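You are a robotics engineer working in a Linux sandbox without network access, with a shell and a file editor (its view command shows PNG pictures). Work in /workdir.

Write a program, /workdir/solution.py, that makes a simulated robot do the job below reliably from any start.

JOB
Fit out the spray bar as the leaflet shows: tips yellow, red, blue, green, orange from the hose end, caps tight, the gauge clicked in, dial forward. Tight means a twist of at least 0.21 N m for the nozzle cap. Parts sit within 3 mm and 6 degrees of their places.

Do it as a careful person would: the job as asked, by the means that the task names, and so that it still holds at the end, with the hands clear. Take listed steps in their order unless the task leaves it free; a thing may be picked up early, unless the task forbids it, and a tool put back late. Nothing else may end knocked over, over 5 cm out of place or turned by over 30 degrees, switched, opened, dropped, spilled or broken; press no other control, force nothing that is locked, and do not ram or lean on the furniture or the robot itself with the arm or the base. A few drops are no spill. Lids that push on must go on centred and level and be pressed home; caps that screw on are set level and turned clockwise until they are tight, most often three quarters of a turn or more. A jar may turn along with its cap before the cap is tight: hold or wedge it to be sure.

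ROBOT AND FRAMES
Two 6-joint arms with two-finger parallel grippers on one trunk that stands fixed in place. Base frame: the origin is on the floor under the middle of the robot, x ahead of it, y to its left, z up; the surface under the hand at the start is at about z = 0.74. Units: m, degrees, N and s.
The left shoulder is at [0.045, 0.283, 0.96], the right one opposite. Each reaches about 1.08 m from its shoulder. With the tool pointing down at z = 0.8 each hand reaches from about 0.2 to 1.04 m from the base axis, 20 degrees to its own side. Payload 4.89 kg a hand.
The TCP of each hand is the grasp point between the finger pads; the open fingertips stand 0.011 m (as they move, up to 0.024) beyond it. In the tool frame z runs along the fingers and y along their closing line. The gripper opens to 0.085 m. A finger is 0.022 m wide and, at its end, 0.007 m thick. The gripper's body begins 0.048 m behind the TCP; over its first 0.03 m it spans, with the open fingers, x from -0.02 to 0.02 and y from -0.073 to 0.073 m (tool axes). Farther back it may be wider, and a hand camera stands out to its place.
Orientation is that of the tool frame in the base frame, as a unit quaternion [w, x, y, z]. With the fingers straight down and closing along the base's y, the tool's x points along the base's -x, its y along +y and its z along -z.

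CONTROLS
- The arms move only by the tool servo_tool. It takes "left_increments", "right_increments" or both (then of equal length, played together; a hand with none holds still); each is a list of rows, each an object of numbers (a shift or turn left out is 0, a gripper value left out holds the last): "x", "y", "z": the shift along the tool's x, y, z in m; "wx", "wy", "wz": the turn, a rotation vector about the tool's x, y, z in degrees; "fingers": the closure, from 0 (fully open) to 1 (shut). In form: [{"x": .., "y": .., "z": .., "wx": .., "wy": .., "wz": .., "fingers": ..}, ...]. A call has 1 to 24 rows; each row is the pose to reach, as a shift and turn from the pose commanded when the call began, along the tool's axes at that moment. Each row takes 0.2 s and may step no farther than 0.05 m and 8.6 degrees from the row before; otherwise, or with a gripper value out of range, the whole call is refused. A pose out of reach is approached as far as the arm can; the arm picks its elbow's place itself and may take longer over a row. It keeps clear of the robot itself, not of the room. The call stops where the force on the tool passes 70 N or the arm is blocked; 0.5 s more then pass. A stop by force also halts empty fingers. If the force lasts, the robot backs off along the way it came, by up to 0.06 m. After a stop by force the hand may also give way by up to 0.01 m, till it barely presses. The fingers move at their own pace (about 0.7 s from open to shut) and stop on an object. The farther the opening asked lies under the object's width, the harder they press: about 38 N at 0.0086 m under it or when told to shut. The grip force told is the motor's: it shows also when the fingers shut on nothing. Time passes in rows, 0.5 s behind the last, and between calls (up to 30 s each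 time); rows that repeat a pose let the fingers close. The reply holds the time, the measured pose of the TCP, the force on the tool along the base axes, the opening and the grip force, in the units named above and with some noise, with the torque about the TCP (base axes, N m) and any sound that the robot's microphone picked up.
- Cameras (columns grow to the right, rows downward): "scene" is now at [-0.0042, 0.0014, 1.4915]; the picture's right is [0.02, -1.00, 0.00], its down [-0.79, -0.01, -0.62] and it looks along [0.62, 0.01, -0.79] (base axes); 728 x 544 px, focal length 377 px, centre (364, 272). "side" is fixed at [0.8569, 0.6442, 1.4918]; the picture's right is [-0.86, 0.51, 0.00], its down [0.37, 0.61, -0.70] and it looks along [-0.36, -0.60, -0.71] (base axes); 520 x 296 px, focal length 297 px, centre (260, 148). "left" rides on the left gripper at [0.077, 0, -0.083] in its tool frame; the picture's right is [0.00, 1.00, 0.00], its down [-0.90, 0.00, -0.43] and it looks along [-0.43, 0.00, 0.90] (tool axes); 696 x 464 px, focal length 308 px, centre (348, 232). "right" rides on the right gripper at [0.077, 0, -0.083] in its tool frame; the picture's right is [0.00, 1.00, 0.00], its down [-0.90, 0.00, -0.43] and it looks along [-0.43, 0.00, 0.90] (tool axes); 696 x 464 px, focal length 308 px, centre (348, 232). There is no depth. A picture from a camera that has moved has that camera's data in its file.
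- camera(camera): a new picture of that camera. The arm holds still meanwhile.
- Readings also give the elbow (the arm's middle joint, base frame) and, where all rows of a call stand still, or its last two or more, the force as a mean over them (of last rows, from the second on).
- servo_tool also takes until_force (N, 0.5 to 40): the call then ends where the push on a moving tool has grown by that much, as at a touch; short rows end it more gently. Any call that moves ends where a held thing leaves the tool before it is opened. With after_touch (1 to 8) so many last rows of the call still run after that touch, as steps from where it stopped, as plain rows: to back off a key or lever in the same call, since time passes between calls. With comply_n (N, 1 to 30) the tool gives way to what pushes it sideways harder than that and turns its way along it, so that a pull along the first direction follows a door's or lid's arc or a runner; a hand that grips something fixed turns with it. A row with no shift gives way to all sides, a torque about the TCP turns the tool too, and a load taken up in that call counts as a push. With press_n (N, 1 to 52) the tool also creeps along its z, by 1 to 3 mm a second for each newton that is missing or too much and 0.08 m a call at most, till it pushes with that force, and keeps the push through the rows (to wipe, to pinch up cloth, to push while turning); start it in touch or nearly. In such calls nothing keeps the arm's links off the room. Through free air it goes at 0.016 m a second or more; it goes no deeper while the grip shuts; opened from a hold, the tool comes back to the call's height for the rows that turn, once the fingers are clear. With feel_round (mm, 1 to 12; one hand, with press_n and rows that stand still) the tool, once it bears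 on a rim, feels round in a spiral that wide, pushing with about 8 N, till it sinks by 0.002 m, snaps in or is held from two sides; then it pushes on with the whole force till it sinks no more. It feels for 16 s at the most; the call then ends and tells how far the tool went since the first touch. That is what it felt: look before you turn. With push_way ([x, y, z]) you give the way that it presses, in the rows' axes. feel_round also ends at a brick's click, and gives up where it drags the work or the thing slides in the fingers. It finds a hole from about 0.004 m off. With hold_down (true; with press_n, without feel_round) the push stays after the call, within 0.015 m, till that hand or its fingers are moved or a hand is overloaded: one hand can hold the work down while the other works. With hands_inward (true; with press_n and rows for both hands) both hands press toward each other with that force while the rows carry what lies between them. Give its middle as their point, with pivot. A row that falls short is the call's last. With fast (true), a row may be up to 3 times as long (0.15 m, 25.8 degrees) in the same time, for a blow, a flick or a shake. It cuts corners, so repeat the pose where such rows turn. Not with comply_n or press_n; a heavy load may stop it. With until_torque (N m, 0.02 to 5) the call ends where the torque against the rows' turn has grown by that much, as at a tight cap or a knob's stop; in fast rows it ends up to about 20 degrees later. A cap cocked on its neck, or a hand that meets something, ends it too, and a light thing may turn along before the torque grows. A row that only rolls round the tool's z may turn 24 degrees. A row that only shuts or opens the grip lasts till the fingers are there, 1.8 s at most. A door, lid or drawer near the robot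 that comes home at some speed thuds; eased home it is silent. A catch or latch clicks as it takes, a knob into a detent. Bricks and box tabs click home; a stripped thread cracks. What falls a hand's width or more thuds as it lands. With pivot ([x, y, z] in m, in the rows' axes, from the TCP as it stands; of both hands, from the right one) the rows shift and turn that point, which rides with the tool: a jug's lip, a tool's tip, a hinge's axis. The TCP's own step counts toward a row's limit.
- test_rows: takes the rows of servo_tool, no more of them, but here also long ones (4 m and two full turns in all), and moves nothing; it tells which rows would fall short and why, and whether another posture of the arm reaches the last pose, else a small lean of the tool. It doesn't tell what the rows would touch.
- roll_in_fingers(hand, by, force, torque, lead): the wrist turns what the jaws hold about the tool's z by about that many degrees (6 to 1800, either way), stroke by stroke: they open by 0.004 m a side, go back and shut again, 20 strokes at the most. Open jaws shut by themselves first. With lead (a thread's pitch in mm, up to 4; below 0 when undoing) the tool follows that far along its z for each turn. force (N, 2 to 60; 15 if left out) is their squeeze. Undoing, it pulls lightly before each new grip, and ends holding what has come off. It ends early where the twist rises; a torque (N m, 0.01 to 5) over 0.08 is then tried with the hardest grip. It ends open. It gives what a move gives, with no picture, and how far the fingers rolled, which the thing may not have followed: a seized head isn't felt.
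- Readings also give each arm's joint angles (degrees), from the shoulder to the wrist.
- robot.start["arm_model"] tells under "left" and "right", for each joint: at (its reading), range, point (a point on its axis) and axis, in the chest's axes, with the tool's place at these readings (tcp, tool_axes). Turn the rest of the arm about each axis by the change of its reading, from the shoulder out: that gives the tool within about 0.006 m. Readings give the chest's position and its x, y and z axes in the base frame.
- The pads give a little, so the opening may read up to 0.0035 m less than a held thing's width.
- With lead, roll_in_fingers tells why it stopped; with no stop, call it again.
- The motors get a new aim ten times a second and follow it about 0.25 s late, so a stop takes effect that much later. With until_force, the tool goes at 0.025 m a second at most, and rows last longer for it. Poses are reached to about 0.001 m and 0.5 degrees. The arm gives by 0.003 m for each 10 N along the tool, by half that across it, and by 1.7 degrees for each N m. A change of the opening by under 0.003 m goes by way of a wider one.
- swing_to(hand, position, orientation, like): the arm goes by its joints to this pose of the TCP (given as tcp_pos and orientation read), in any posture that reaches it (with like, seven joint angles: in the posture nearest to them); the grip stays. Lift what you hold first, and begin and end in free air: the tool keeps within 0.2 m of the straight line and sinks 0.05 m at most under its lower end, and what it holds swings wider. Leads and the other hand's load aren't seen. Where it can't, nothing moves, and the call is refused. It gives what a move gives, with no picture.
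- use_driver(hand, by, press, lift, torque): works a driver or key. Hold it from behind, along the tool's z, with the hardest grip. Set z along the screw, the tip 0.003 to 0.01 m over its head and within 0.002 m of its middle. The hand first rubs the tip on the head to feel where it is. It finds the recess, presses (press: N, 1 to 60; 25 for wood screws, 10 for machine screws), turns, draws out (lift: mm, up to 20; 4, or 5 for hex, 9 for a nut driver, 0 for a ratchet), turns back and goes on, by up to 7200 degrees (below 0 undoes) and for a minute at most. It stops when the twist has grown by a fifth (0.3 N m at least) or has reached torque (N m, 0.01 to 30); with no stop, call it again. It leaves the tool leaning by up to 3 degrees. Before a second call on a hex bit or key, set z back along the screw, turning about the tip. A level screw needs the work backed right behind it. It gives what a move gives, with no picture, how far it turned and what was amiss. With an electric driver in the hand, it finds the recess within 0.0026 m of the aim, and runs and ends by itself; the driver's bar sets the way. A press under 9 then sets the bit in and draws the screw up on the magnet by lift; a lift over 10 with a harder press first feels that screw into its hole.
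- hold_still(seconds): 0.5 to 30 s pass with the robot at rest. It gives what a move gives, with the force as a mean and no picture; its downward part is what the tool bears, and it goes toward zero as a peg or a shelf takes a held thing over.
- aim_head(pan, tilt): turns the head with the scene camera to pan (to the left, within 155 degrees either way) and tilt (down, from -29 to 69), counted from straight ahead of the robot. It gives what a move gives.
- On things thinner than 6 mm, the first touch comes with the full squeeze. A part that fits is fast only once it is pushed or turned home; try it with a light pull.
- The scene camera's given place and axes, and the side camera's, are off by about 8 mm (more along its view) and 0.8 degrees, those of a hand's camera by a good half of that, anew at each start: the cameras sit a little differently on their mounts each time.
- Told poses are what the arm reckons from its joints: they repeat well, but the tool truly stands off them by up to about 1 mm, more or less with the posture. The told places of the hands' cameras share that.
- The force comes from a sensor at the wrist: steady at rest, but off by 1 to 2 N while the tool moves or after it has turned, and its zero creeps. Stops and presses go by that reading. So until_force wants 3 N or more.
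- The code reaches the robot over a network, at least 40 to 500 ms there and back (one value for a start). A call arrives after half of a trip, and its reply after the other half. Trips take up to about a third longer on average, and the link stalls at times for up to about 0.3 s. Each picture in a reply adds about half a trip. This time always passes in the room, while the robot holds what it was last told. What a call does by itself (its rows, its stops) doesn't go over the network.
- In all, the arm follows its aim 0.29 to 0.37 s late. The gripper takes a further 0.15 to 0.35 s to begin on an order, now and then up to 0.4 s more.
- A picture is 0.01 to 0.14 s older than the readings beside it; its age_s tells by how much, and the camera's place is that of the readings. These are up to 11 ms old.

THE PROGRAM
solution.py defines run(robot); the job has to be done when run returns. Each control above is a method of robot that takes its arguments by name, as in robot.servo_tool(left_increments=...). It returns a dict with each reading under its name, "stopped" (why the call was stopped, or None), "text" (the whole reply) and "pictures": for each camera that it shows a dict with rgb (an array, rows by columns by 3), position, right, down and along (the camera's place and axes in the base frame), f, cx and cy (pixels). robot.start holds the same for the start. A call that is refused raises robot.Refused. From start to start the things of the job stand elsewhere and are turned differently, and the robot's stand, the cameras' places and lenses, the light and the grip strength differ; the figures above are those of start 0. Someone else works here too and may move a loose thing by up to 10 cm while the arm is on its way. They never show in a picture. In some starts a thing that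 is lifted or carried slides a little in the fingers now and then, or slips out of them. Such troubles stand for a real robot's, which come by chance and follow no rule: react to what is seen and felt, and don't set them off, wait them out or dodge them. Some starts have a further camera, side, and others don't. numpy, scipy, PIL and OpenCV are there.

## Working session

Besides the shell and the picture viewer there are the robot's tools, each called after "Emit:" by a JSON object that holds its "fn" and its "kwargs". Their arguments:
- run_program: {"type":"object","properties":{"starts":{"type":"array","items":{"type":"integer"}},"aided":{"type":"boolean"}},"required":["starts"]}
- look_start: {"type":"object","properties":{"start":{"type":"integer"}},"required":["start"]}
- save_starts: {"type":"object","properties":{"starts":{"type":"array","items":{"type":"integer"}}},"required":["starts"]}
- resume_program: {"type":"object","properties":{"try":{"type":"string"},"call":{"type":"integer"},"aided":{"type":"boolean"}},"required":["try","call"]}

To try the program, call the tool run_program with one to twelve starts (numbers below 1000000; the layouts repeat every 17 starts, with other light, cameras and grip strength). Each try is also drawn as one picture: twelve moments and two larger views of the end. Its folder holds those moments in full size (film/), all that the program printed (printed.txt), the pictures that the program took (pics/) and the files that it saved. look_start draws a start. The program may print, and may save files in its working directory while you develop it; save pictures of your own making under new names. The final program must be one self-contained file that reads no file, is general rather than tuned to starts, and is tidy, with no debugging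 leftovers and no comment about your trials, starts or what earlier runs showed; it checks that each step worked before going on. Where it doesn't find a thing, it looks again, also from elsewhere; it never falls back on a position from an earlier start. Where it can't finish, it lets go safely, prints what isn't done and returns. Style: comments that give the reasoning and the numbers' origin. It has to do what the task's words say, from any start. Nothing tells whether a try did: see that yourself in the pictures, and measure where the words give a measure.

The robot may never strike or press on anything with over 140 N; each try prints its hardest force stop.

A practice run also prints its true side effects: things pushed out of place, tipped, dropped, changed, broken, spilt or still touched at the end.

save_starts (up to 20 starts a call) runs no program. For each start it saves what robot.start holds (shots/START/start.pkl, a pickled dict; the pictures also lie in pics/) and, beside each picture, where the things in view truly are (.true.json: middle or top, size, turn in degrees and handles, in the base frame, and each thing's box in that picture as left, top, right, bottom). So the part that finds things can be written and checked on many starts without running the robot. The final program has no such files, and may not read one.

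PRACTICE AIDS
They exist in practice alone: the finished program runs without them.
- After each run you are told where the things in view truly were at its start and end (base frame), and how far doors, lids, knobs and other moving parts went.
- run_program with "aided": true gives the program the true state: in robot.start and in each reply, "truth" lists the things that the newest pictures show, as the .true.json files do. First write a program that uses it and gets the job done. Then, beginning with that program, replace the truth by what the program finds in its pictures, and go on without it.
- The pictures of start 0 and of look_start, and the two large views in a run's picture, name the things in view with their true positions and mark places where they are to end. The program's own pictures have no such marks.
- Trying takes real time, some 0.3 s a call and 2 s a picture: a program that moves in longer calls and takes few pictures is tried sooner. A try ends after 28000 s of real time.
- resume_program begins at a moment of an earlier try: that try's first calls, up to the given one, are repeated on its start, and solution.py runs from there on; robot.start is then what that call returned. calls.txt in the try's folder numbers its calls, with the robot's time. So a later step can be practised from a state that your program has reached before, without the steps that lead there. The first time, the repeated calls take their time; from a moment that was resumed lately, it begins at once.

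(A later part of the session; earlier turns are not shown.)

Emit:
{"fn": "run_program", "kwargs": {"starts": [39,40,41,42,43,44,45,46]}}

```text
start 39: the program ran to its end; ended at 2313 s after 1257 calls; force stops 0; side effects: none; picture: runs/027_start39/film.png
truly, at the start (base frame, m): nozzle strainer middle [0.511, 0.252, 0.754], turned -143.0 degrees; yellow nozzle tip middle [0.476, -0.002, 0.751], turned -178.0 degrees; nozzle strainer middle [0.486, 0.213, 0.754], turned 131.0 degrees; red nozzle tip middle [0.804, 0.182, 0.751], turned 87.0 degrees; nozzle strainer middle [0.732, -0.062, 0.754], turned -39.0 degrees; blue nozzle tip middle [0.712, -0.11, 0.75], turned 102.0 degrees; nozzle strainer middle [0.707, 0.167, 0.754], turned 153.0 degrees; green nozzle tip middle [0.4, -0.089, 0.751], turned 148.0 degrees; nozzle strainer middle [0.631, 0.398, 0.754], turned 34.0 degrees; orange nozzle tip middle [0.492, -0.055, 0.751], turned -99.0 degrees; nozzle cap middle [0.682, 0.294, 0.749], turned -133.0 degrees; nozzle cap middle [0.924, 0.258, 0.749], turned -10.0 degrees; nozzle cap middle [0.466, 0.102, 0.749], turned 4.0 degrees; nozzle cap middle [0.383, -0.059, 0.749], turned -115.0 degrees; nozzle cap middle [0.684, -0.239, 0.749], turned 143.0 degrees; pressure gauge middle [0.594, -0.272, 0.776], turned -151.0 degrees
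truly, at the end (base frame, m): nozzle strainer middle [0.664, 0.121, 0.81], turned 176.0 degrees; yellow nozzle tip middle [0.665, 0.185, 0.831], turned -154.0 degrees; nozzle strainer middle [0.665, 0.055, 0.81], turned 115.0 degrees; nozzle strainer middle [0.666, -0.074, 0.81], turned -40.0 degrees; blue nozzle tip middle [0.665, 0.055, 0.831], turned 132.0 degrees; green nozzle tip middle [0.665, -0.009, 0.831], turned 83.0 degrees; nozzle strainer middle [0.665, 0.185, 0.81], turned 14.0 degrees; orange nozzle tip middle [0.665, -0.074, 0.831], turned -63.0 degrees; nozzle cap middle [0.665, 0.185, 0.828], turned 145.0 degrees; nozzle cap middle [0.813, 0.043, 0.749], turned 134.0 degrees; nozzle cap middle [0.84, 0.266, 0.749], turned -82.0 degrees; nozzle cap middle [0.8, -0.038, 0.749], turned -11.0 degrees; nozzle cap middle [0.665, 0.12, 0.828], turned 165.0 degrees; pressure gauge middle [0.665, -0.15, 0.828], turned -89.0 degrees
Setback with the yellow tip on neck 1: the yellow tip has slipped out of the fingers
Setback with the yellow tip on neck 1: the yellow tip has slipped out of the fingers
While getting clear: the left arm was stopped: stopped in row 2 (left hand): the held thing left the tool; the commanded pose is now the measured one
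Setback with the green tip on neck 4: the green tip has slipped out of the fingers
Setback with the cap on neck 1: the cap has slipped out of the fingers
Setback with the cap on neck 2: the cap has slipped out of the fingers
Setback with the cap on neck 2: the cap has slipped out of the fingers
Setback with the cap on neck 2: the cap has slipped out of the fingers
Setback with the cap on neck 2: the cap has slipped out of the fingers
Setback with the cap on neck 3: no cap was at hand, so the table was looked over again
Setback with the cap on neck 3: no cap was at hand, so the table was looked over again
Setback with the cap on neck 3: no cap was at hand, so the table was looked over again
Setback with the cap on neck 3: no cap was at hand, so the table was looked over again
Setback with the cap on neck 4: no cap was at hand, so the table was looked over again
Setback with the cap on neck 4: no cap was at hand, so the table was looked over again
Setback with the cap on neck 4: no cap was at hand, so the table was looked over again
Setback with the cap on neck 4: no cap was at hand, so the table was looked over again
Setback with the cap on neck 5: no cap was at hand, so the table was looked over again
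Setback with the cap on neck 5: no cap was at hand, so the table was looked over again
Setback with the cap on neck 5: no cap was at hand, so the table was looked over again
Setback with the cap on neck 5: no cap was at hand, so the table was looked over again
Not done: the cap on neck 3, the cap on neck 4, the cap on neck 5

start 40: the program ran to its end; ended at 2031 s after 938 calls; force stops 0; side effects: none; picture: runs/027_start40/film.png
truly, at the start (base frame, m): nozzle strainer middle [0.474, 0.287, 0.754], turned -86.0 degrees; yellow nozzle tip middle [0.633, -0.102, 0.768], turned 131.0 degrees; nozzle strainer middle [0.699, 0.11, 0.754], turned -111.0 degrees; red nozzle tip middle [0.663, 0.162, 0.751], turned 178.0 degrees; nozzle strainer middle [0.539, 0.386, 0.754], turned -101.0 degrees; blue nozzle tip middle [0.67, 0.224, 0.748], turned -45.0 degrees; nozzle strainer middle [0.44, 0.103, 0.754], turned -90.0 degrees; green nozzle tip middle [0.419, 0.018, 0.751], turned 23.0 degrees; nozzle strainer middle [0.561, 0.133, 0.754], turned -108.0 degrees; orange nozzle tip middle [0.505, -0.147, 0.751], turned 24.0 degrees; nozzle cap middle [0.555, 0.56, 0.749], turned -147.0 degrees; nozzle cap middle [0.715, 0.531, 0.749], turned -129.0 degrees; nozzle cap middle [0.806, 0.406, 0.749], turned -134.0 degrees; nozzle cap middle [0.733, -0.147, 0.749], turned 17.0 degrees; nozzle cap middle [0.634, -0.114, 0.749], turned -102.0 degrees; pressure gauge middle [0.717, 0.016, 0.776], turned 146.0 degrees
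truly, at the end (base frame, m): nozzle strainer middle [0.615, 0.284, 0.81], turned -65.0 degrees; yellow nozzle tip middle [0.615, 0.285, 0.831], turned -159.0 degrees; nozzle strainer middle [0.614, 0.155, 0.81], turned -108.0 degrees; red nozzle tip middle [0.615, 0.219, 0.831], turned 171.0 degrees; nozzle strainer middle [0.596, 0.359, 0.747], turned -133.0 degrees; blue nozzle tip middle [0.615, 0.155, 0.831], turned 180.0 degrees; nozzle strainer middle [0.758, 0.231, 0.747], turned -3.0 degrees; green nozzle tip middle [0.419, 0.018, 0.751], turned 23.0 degrees; nozzle strainer middle [0.615, 0.22, 0.81], turned -99.0 degrees; orange nozzle tip middle [0.505, -0.147, 0.751], turned 24.0 degrees; nozzle cap middle [0.615, 0.285, 0.828], turned 180.0 degrees; nozzle cap middle [0.615, 0.22, 0.828], turned -158.0 degrees; nozzle cap middle [0.615, 0.155, 0.828], turned -154.0 degrees; nozzle cap middle [0.733, -0.147, 0.749], turned 17.0 degrees; nozzle cap middle [0.634, -0.114, 0.749], turned -102.0 degrees; pressure gauge middle [0.615, -0.05, 0.828], turned -90.0 degrees
Setback with the strainer in neck 1: the strainer has slipped out of the fingers
Setback with the strainer in neck 2: the strainer is no longer where it was seen
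Setback with the strainer in neck 2: the strainer is no longer where it was seen
Setback with the strainer in neck 4: the strainer has slipped out of the fingers
Setback with the strainer in neck 4: no strainer was at hand, so the table was looked over again
Setback with the strainer in neck 4: no strainer was at hand, so the table was looked over again
Setback with the strainer in neck 4: no strainer was at hand, so the table was looked over again
Setback with the strainer in neck 4: no strainer was at hand, so the table was looked over again
Setback with the strainer in neck 5: no strainer was at hand, so the table was looked over again
Setback with the strainer in neck 5: no strainer was at hand, so the table was looked over again
Setback with the strainer in neck 5: no strainer was at hand, so the table was looked over again
Setback with the strainer in neck 5: no strainer was at hand, so the table was looked over again
Setback with the yellow tip on neck 1: the yellow tip has slipped out of the fingers
Setback with the red tip on neck 2: the red tip has slipped out of the fingers
While getting clear: the left arm was stopped: stopped in row 1 (left hand): the held thing left the tool; the commanded pose is now the measured one
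Setback with the blue tip on neck 3: the blue tip has slipped out of the fingers
Setback with the gauge in the coupler: the gauge has slid in the fingers
Not done: the strainer in neck 4, the strainer in neck 5, the green tip on neck 4, the orange tip on neck 5, the cap on neck 4, the cap on neck 5

start 41: the program ran to its end; ended at 1493 s after 840 calls; force stops 1, the hardest at 70 N; side effects: none; picture: runs/027_start41/film.png
truly, at the start (base frame, m): nozzle strainer middle [0.492, -0.142, 0.754], turned -80.0 degrees; yellow nozzle tip middle [0.737, -0.139, 0.751], turned -65.0 degrees; nozzle strainer middle [0.754, 0.13, 0.754], turned 101.0 degrees; red nozzle tip middle [0.748, 0.001, 0.751], turned -64.0 degrees; nozzle strainer middle [0.666, 0.314, 0.754], turned -99.0 degrees; blue nozzle tip middle [0.737, 0.062, 0.751], turned -44.0 degrees; nozzle strainer middle [0.583, 0.235, 0.754], turned 174.0 degrees; green nozzle tip middle [0.47, -0.26, 0.751], turned 88.0 degrees; nozzle strainer middle [0.641, 0.031, 0.759], turned -97.0 degrees; orange nozzle tip middle [0.525, -0.347, 0.751], turned 75.0 degrees; nozzle cap middle [0.454, 0.309, 0.749], turned -89.0 degrees; nozzle cap middle [0.869, 0.248, 0.749], turned 35.0 degrees; nozzle cap middle [0.783, 0.262, 0.749], turned -171.0 degrees; nozzle cap middle [0.499, -0.273, 0.749], turned -94.0 degrees; nozzle cap middle [0.857, -0.344, 0.749], turned -153.0 degrees; pressure gauge middle [0.704, -0.272, 0.776], turned -133.0 degrees
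truly, at the end (base frame, m): nozzle strainer middle [0.665, -0.059, 0.81], turned -172.0 degrees; yellow nozzle tip middle [0.665, 0.135, 0.831], turned -52.0 degrees; nozzle strainer middle [0.453, -0.052, 0.754], turned 135.0 degrees; red nozzle tip middle [0.665, 0.071, 0.831], turned -65.0 degrees; blue nozzle tip middle [0.665, 0.005, 0.831], turned -51.0 degrees; green nozzle tip middle [0.665, -0.06, 0.831], turned 105.0 degrees; orange nozzle tip middle [0.525, -0.347, 0.751], turned 75.0 degrees; nozzle cap middle [0.665, 0.135, 0.828], turned -102.0 degrees; nozzle cap middle [0.665, 0.005, 0.828], turned 11.0 degrees; nozzle cap middle [0.665, 0.07, 0.828], turned 169.0 degrees; nozzle cap middle [0.665, -0.06, 0.828], turned -76.0 degrees; nozzle cap middle [0.857, -0.344, 0.749], turned -153.0 degrees; pressure gauge middle [0.665, -0.2, 0.828], turned -90.0 degrees
Setback with the strainer in neck 1: the fingers did not close on the strainer as planned
Setback with the strainer in neck 1: the strainer is no longer where it was seen
Setback with the strainer in neck 3: the strainer has slipped out of the fingers
Setback with the strainer in neck 4: the strainer has slipped out of the fingers
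Setback with the strainer in neck 5: no strainer was at hand, so the table was looked over again
Setback with the strainer in neck 5: no strainer was at hand, so the table was looked over again
Setback with the strainer in neck 5: no strainer was at hand, so the table was looked over again
Setback with the strainer in neck 5: no strainer was at hand, so the table was looked over again
Setback with the blue tip on neck 3: the blue tip has slipped out of the fingers
While getting clear: the left arm was stopped: stopped in row 2 (left hand): the held thing left the tool; the commanded pose is now the measured one
Setback with the green tip on neck 4: the green tip has slipped out of the fingers
While getting clear: the right arm was stopped: stopped in row 1 (right hand): the held thing left the tool; the commanded pose is now the measured one
Not done: the strainer in neck 5, the orange tip on neck 5, the cap on neck 5

start 42: the program ran to its end; ended at 1415 s after 871 calls; force stops 0; side effects: none; picture: runs/027_start42/film.png
truly, at the start (base frame, m): nozzle strainer middle [0.568, 0.213, 0.754], turned -174.0 degrees; yellow nozzle tip middle [0.768, -0.169, 0.751], turned 94.0 degrees; nozzle strainer middle [0.675, 0.176, 0.754], turned -90.0 degrees; red nozzle tip middle [0.797, 0.248, 0.751], turned 15.0 degrees; nozzle strainer middle [0.561, 0.045, 0.754], turned 39.0 degrees; blue nozzle tip middle [0.506, -0.081, 0.748], turned 69.0 degrees; nozzle strainer middle [0.819, 0.116, 0.754], turned 7.0 degrees; green nozzle tip middle [0.688, -0.025, 0.756], turned -40.0 degrees; nozzle strainer middle [0.59, 0.331, 0.754], turned 150.0 degrees; orange nozzle tip middle [0.55, -0.241, 0.751], turned 120.0 degrees; nozzle cap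 middle [0.746, 0.345, 0.749], turned -43.0 degrees; nozzle cap middle [0.722, 0.264, 0.749], turned 85.0 degrees; nozzle cap middle [0.849, 0.365, 0.749], turned 48.0 degrees; nozzle cap middle [0.712, -0.255, 0.749], turned -40.0 degrees; nozzle cap middle [0.798, -0.071, 0.749], turned -102.0 degrees; pressure gauge middle [0.812, -0.315, 0.776], turned -11.0 degrees
truly, at the end (base frame, m): yellow nozzle tip middle [0.714, 0.185, 0.831], turned 89.0 degrees; nozzle strainer middle [0.715, -0.075, 0.81], turned 31.0 degrees; nozzle strainer middle [0.715, -0.01, 0.81], turned -4.0 degrees; orange nozzle tip middle [0.714, -0.075, 0.831], turned 135.0 degrees; nozzle cap middle [0.715, 0.12, 0.828], turned -61.0 degrees; nozzle cap middle [0.715, 0.055, 0.828], turned 7.0 degrees; nozzle cap middle [0.715, 0.185, 0.828], turned 32.0 degrees; nozzle cap middle [0.715, -0.075, 0.828], turned -22.0 degrees; nozzle cap middle [0.715, -0.01, 0.828], turned -122.0 degrees; pressure gauge middle [0.647, -0.014, 0.757], turned -21.0 degrees
Setback with the strainer in neck 1: the fingers did not close on the strainer as planned
Setback with the strainer in neck 1: the strainer is no longer where it was seen
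Setback with the red tip on neck 2: the red tip has slipped out of the fingers
Setback with the cap on neck 2: the cap has slipped out of the fingers
Setback with the cap on neck 4: the cap has slipped out of the fingers
Setback with the gauge in the coupler: the gauge has slipped out of the fingers
Setback with the gauge in the coupler: there is no room for the fingers round the gauge
Setback with the gauge in the coupler: no gauge was at hand, so the table was looked over again
Setback with the gauge in the coupler: no gauge was at hand, so the table was looked over again
Setback with the gauge in the coupler: there is no room for the fingers round the gauge
Setback with the gauge in the coupler: no gauge was at hand, so the table was looked over again
Not done: the gauge in the coupler

start 43: the program ran to its end; ended at 1799 s after 975 calls; force stops 0; side effects: none; picture: runs/027_start43/film.png
truly, at the start (base frame, m): nozzle strainer middle [0.639, 0.34, 0.754], turned 168.0 degrees; yellow nozzle tip middle [0.541, 0.086, 0.751], turned 7.0 degrees; nozzle strainer middle [0.667, 0.087, 0.754], turned 36.0 degrees; red nozzle tip middle [0.535, -0.094, 0.751], turned -32.0 degrees; nozzle strainer middle [0.844, 0.144, 0.754], turned -23.0 degrees; blue nozzle tip middle [0.655, -0.319, 0.751], turned 175.0 degrees; nozzle strainer middle [0.81, 0.094, 0.754], turned 20.0 degrees; green nozzle tip middle [0.662, -0.185, 0.751], turned -24.0 degrees; nozzle strainer middle [0.553, -0.006, 0.754], turned -60.0 degrees; orange nozzle tip middle [0.641, -0.111, 0.751], turned -140.0 degrees; nozzle cap middle [0.462, 0.105, 0.749], turned -86.0 degrees; nozzle cap middle [0.731, 0.338, 0.749], turned -70.0 degrees; nozzle cap middle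 [0.805, 0.331, 0.749], turned -33.0 degrees; nozzle cap middle [0.847, -0.296, 0.749], turned -30.0 degrees; nozzle cap middle [0.812, 0.007, 0.749], turned -26.0 degrees; pressure gauge middle [0.828, -0.135, 0.776], turned -114.0 degrees
truly, at the end (base frame, m): nozzle strainer middle [0.715, 0.186, 0.81], turned 153.0 degrees; yellow nozzle tip middle [0.715, 0.186, 0.831], turned 16.0 degrees; nozzle strainer middle [0.715, -0.01, 0.81], turned 25.0 degrees; red nozzle tip middle [0.715, 0.119, 0.831], turned -5.0 degrees; nozzle strainer middle [0.715, 0.12, 0.81], turned -25.0 degrees; blue nozzle tip middle [0.715, 0.054, 0.831], turned 109.0 degrees; nozzle strainer middle [0.715, 0.054, 0.81], turned 12.0 degrees; green nozzle tip middle [0.715, -0.01, 0.831], turned -15.0 degrees; nozzle strainer middle [0.715, -0.075, 0.81], turned -62.0 degrees; orange nozzle tip middle [0.715, -0.076, 0.831], turned -137.0 degrees; nozzle cap middle [0.715, 0.12, 0.828], turned -69.0 degrees; nozzle cap middle [0.715, 0.185, 0.828], turned -85.0 degrees; nozzle cap middle [0.72, 0.152, 0.796], turned -73.0 degrees; nozzle cap middle [0.715, -0.01, 0.828], turned -5.0 degrees; nozzle cap middle [0.715, 0.055, 0.828], turned -19.0 degrees; pressure gauge middle [0.715, -0.15, 0.828], turned -90.0 degrees
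Setback with the blue tip on neck 3: the blue tip is no longer where it was seen
Setback with the blue tip on neck 3: the blue tip is no longer where it was seen
Setback with the orange tip on neck 5: the orange tip has slipped out of the fingers
Setback with the cap on neck 2: the cap has slipped out of the fingers
Setback with the cap on neck 5: no cap was at hand, so the table was looked over again
Setback with the cap on neck 5: no cap was at hand, so the table was looked over again
Setback with the cap on neck 5: no cap was at hand, so the table was looked over again
Setback with the cap on neck 5: no cap was at hand, so the table was looked over again
Setback with the gauge in the coupler: the gauge is no longer where it was seen
Setback with the gauge in the coupler: the gauge has slipped out of the fingers
Setback with the gauge in the coupler: the gauge is no longer where it was seen
Not done: the cap on neck 5

start 44: the program ran to its end; ended at 1324 s after 742 calls; force stops 0; side effects: none; picture: runs/027_start44/film.png
truly, at the start (base frame, m): nozzle strainer middle [0.605, -0.177, 0.754], turned -60.0 degrees; yellow nozzle tip middle [0.721, -0.136, 0.751], turned 134.0 degrees; nozzle strainer middle [0.764, -0.13, 0.754], turned -60.0 degrees; red nozzle tip middle [0.613, -0.329, 0.751], turned -111.0 degrees; nozzle strainer middle [0.477, -0.366, 0.754], turned 9.0 degrees; blue nozzle tip middle [0.498, -0.432, 0.751], turned -101.0 degrees; nozzle strainer middle [0.602, -0.087, 0.747], turned -31.0 degrees; green nozzle tip middle [0.475, -0.175, 0.751], turned -133.0 degrees; nozzle strainer middle [0.74, -0.061, 0.754], turned 140.0 degrees; orange nozzle tip middle [0.736, -0.477, 0.751], turned -50.0 degrees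; nozzle cap middle [0.619, 0.088, 0.749], turned -107.0 degrees; nozzle cap middle [0.492, -0.152, 0.749], turned -23.0 degrees; nozzle cap middle [0.46, -0.049, 0.749], turned 101.0 degrees; nozzle cap middle [0.819, -0.615, 0.749], turned 22.0 degrees; nozzle cap middle [0.573, -0.601, 0.749], turned -126.0 degrees; pressure gauge middle [0.793, -0.397, 0.776], turned -26.0 degrees
truly, at the end (base frame, m): nozzle strainer middle [0.665, -0.375, 0.81], turned 89.0 degrees; yellow nozzle tip middle [0.666, -0.114, 0.831], turned 142.0 degrees; nozzle strainer middle [0.666, -0.245, 0.81], turned -68.0 degrees; red nozzle tip middle [0.666, -0.179, 0.831], turned -103.0 degrees; nozzle strainer middle [0.666, -0.31, 0.81], turned 12.0 degrees; blue nozzle tip middle [0.666, -0.245, 0.831], turned -83.0 degrees; nozzle strainer middle [0.665, -0.18, 0.81], turned 134.0 degrees; green nozzle tip middle [0.665, -0.31, 0.831], turned -176.0 degrees; nozzle strainer middle [0.665, -0.114, 0.81], turned 147.0 degrees; orange nozzle tip middle [0.665, -0.375, 0.831], turned -47.0 degrees; nozzle cap middle [0.665, -0.115, 0.828], turned -122.0 degrees; nozzle cap middle [0.665, -0.245, 0.828], turned -41.0 degrees; nozzle cap middle [0.665, -0.18, 0.828], turned 73.0 degrees; nozzle cap middle [0.665, -0.375, 0.828], turned 109.0 degrees; nozzle cap middle [0.665, -0.31, 0.828], turned -95.0 degrees; pressure gauge middle [0.665, -0.45, 0.828], turned -90.0 degrees
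Setback with the strainer in neck 4: the strainer has slipped out of the fingers
Setback with the cap on neck 2: the cap has slipped out of the fingers
Setback with the cap on neck 5: the cap has slipped out of the fingers
The spray bar is fitted out.

start 45: the program ran to its end; ended at 2316 s after 1199 calls; force stops 0; side effects: none; picture: runs/027_start45/film.png
truly, at the start (base frame, m): nozzle strainer middle [0.803, 0.176, 0.754], turned -116.0 degrees; yellow nozzle tip middle [0.599, 0.164, 0.751], turned -34.0 degrees; nozzle strainer middle [0.588, 0.504, 0.754], turned -176.0 degrees; red nozzle tip middle [0.467, -0.04, 0.751], turned 54.0 degrees; nozzle strainer middle [0.615, 0.304, 0.754], turned 92.0 degrees; blue nozzle tip middle [0.737, 0.243, 0.751], turned 48.0 degrees; nozzle strainer middle [0.747, 0.01, 0.754], turned 27.0 degrees; green nozzle tip middle [0.517, 0.318, 0.751], turned 133.0 degrees; nozzle strainer middle [0.685, 0.36, 0.754], turned -32.0 degrees; orange nozzle tip middle [0.588, -0.033, 0.763], turned 93.0 degrees; nozzle cap middle [0.695, 0.467, 0.749], turned -64.0 degrees; nozzle cap middle [0.816, 0.528, 0.749], turned -12.0 degrees; nozzle cap middle [0.793, 0.277, 0.749], turned 175.0 degrees; nozzle cap middle [0.638, -0.17, 0.749], turned 99.0 degrees; nozzle cap middle [0.542, -0.172, 0.749], turned -31.0 degrees; pressure gauge middle [0.547, -0.236, 0.776], turned 14.0 degrees
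truly, at the end (base frame, m): nozzle strainer middle [0.665, 0.221, 0.81], turned -108.0 degrees; yellow nozzle tip middle [0.665, 0.286, 0.831], turned -136.0 degrees; nozzle strainer middle [0.664, 0.025, 0.81], turned 127.0 degrees; red nozzle tip middle [0.665, 0.221, 0.831], turned 76.0 degrees; nozzle strainer middle [0.665, 0.09, 0.81], turned -111.0 degrees; green nozzle tip middle [0.665, 0.09, 0.831], turned 111.0 degrees; nozzle strainer middle [0.665, 0.285, 0.81], turned -42.0 degrees; orange nozzle tip middle [0.665, 0.025, 0.831], turned 113.0 degrees; nozzle cap middle [0.665, 0.285, 0.828], turned -80.0 degrees; nozzle cap middle [0.665, 0.22, 0.828], turned -42.0 degrees; nozzle cap middle [0.665, 0.155, 0.828], turned 163.0 degrees; nozzle cap middle [0.64, -0.146, 0.749], turned -156.0 degrees; nozzle cap middle [0.665, 0.09, 0.828], turned -69.0 degrees; pressure gauge middle [0.849, -0.033, 0.751], turned -62.0 degrees
Setback with the strainer in neck 1: the strainer has slipped out of the fingers
Setback with the strainer in neck 2: the strainer has slipped out of the fingers
Setback with the strainer in neck 2: the strainer has slipped out of the fingers
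Setback with the strainer in neck 2: the strainer has slipped out of the fingers
Setback with the strainer in neck 5: no strainer was at hand, so the table was looked over again
Setback with the strainer in neck 5: the strainer has slipped out of the fingers
Setback with the blue tip on neck 3: the blue tip has slipped out of the fingers
Setback with the green tip on neck 4: the green tip has slipped out of the fingers
While getting clear: the left arm was stopped: stopped in row 2 (left hand): the held thing left the tool; the commanded pose is now the measured one
Setback with the orange tip on neck 5: the orange tip has slipped out of the fingers
Setback with the cap on neck 1: the cap has slipped out of the fingers
Setback with the cap on neck 4: the cap has slipped out of the fingers
Setback with the cap on neck 5: no cap was at hand, so the table was looked over again
Setback with the cap on neck 5: no cap was at hand, so the table was looked over again
Setback with the cap on neck 5: no cap was at hand, so the table was looked over again
Setback with the cap on neck 5: no cap was at hand, so the table was looked over again
Setback with the gauge in the coupler: the gauge has slipped out of the fingers
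Not done: the cap on neck 5, the gauge in the coupler

start 46: the program ran to its end; ended at 1563 s after 845 calls; force stops 0; side effects: none; picture: runs/027_start46/film.png
truly, at the start (base frame, m): nozzle strainer middle [0.712, 0.204, 0.754], turned -61.0 degrees; yellow nozzle tip middle [0.734, -0.184, 0.751], turned -107.0 degrees; nozzle strainer middle [0.68, 0.272, 0.754], turned 176.0 degrees; red nozzle tip middle [0.718, 0.003, 0.751], turned -49.0 degrees; nozzle strainer middle [0.626, -0.201, 0.754], turned -112.0 degrees; blue nozzle tip middle [0.723, -0.288, 0.751], turned 75.0 degrees; nozzle strainer middle [0.562, 0.046, 0.754], turned -79.0 degrees; green nozzle tip middle [0.776, -0.132, 0.751], turned 152.0 degrees; nozzle strainer middle [0.7, 0.163, 0.754], turned -94.0 degrees; orange nozzle tip middle [0.539, -0.326, 0.751], turned -40.0 degrees; nozzle cap middle [0.785, 0.231, 0.749], turned 133.0 degrees; nozzle cap middle [0.796, 0.029, 0.749], turned -169.0 degrees; nozzle cap middle [0.756, -0.087, 0.749], turned 9.0 degrees; nozzle cap middle [0.755, -0.216, 0.749], turned -53.0 degrees; nozzle cap middle [0.417, -0.157, 0.749], turned 81.0 degrees; pressure gauge middle [0.555, -0.407, 0.776], turned 57.0 degrees
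truly, at the end (base frame, m): yellow nozzle tip middle [0.665, 0.085, 0.831], turned -32.0 degrees; nozzle strainer middle [0.665, 0.085, 0.81], turned 150.0 degrees; red nozzle tip middle [0.665, 0.02, 0.831], turned -51.0 degrees; nozzle strainer middle [0.665, -0.11, 0.81], turned -95.0 degrees; blue nozzle tip middle [0.665, -0.044, 0.831], turned -48.0 degrees; nozzle strainer middle [0.425, -0.065, 0.754], turned -75.0 degrees; green nozzle tip middle [0.665, -0.11, 0.831], turned -125.0 degrees; nozzle strainer middle [0.665, -0.045, 0.81], turned -81.0 degrees; orange nozzle tip middle [0.539, -0.326, 0.751], turned -40.0 degrees; nozzle cap middle [0.665, 0.085, 0.828], turned 93.0 degrees; nozzle cap middle [0.665, 0.02, 0.828], turned 169.0 degrees; nozzle cap middle [0.665, -0.045, 0.828], turned -17.0 degrees; nozzle cap middle [0.755, -0.216, 0.749], turned -53.0 degrees; nozzle cap middle [0.665, -0.11, 0.828], turned 81.0 degrees; pressure gauge middle [0.665, -0.25, 0.828], turned -90.0 degrees; gauge holder middle [0.68, -0.44, 0.754], turned -90.0 degrees
Setback with the strainer in neck 3: the strainer is no longer where it was seen
Setback with the strainer in neck 3: the strainer is no longer where it was seen
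Setback with the strainer in neck 3: the strainer has slipped out of the fingers
Setback with the strainer in neck 4: the strainer has slipped out of the fingers
Setback with the strainer in neck 5: no strainer was at hand, so the table was looked over again
Setback with the strainer in neck 5: no strainer was at hand, so the table was looked over again
Setback with the strainer in neck 5: no strainer was at hand, so the table was looked over again
Setback with the strainer in neck 5: no strainer was at hand, so the table was looked over again
Setback with the yellow tip on neck 1: the yellow tip has slipped out of the fingers
Setback with the blue tip on neck 3: the blue tip has slipped out of the fingers
Setback with the green tip on neck 4: the green tip has slipped out of the fingers
While getting clear: the right arm was stopped: stopped in row 1 (right hand): the held thing left the tool; the commanded pose is now the measured one
Not done: the strainer in neck 5, the orange tip on neck 5, the cap on neck 5
```

```bash
cd /workdir && wc -l src/* && ls runs | tail -20
```

```text
   27 src/00_head.py
    5 src/05_dev.py
  118 src/10_geometry.py
   49 src/12_hand.py
  127 src/15_kit.py
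  120 src/20_view.py
  106 src/22_bar.py
  291 src/25_parts.py
  150 src/30_world.py
  196 src/40_arm.py
  152 src/45_plan.py
  214 src/50_handling.py
  235 src/60_job.py
 1790 total
025_start2
025_start3
025_start4
025_start6
026_start25
026_start27
026_start29
026_start30
026_start31
026_start32
026_start35
026_start38
027_start39
027_start40
027_start41
027_start42
027_start43
027_start44
027_start45
027_start46
```

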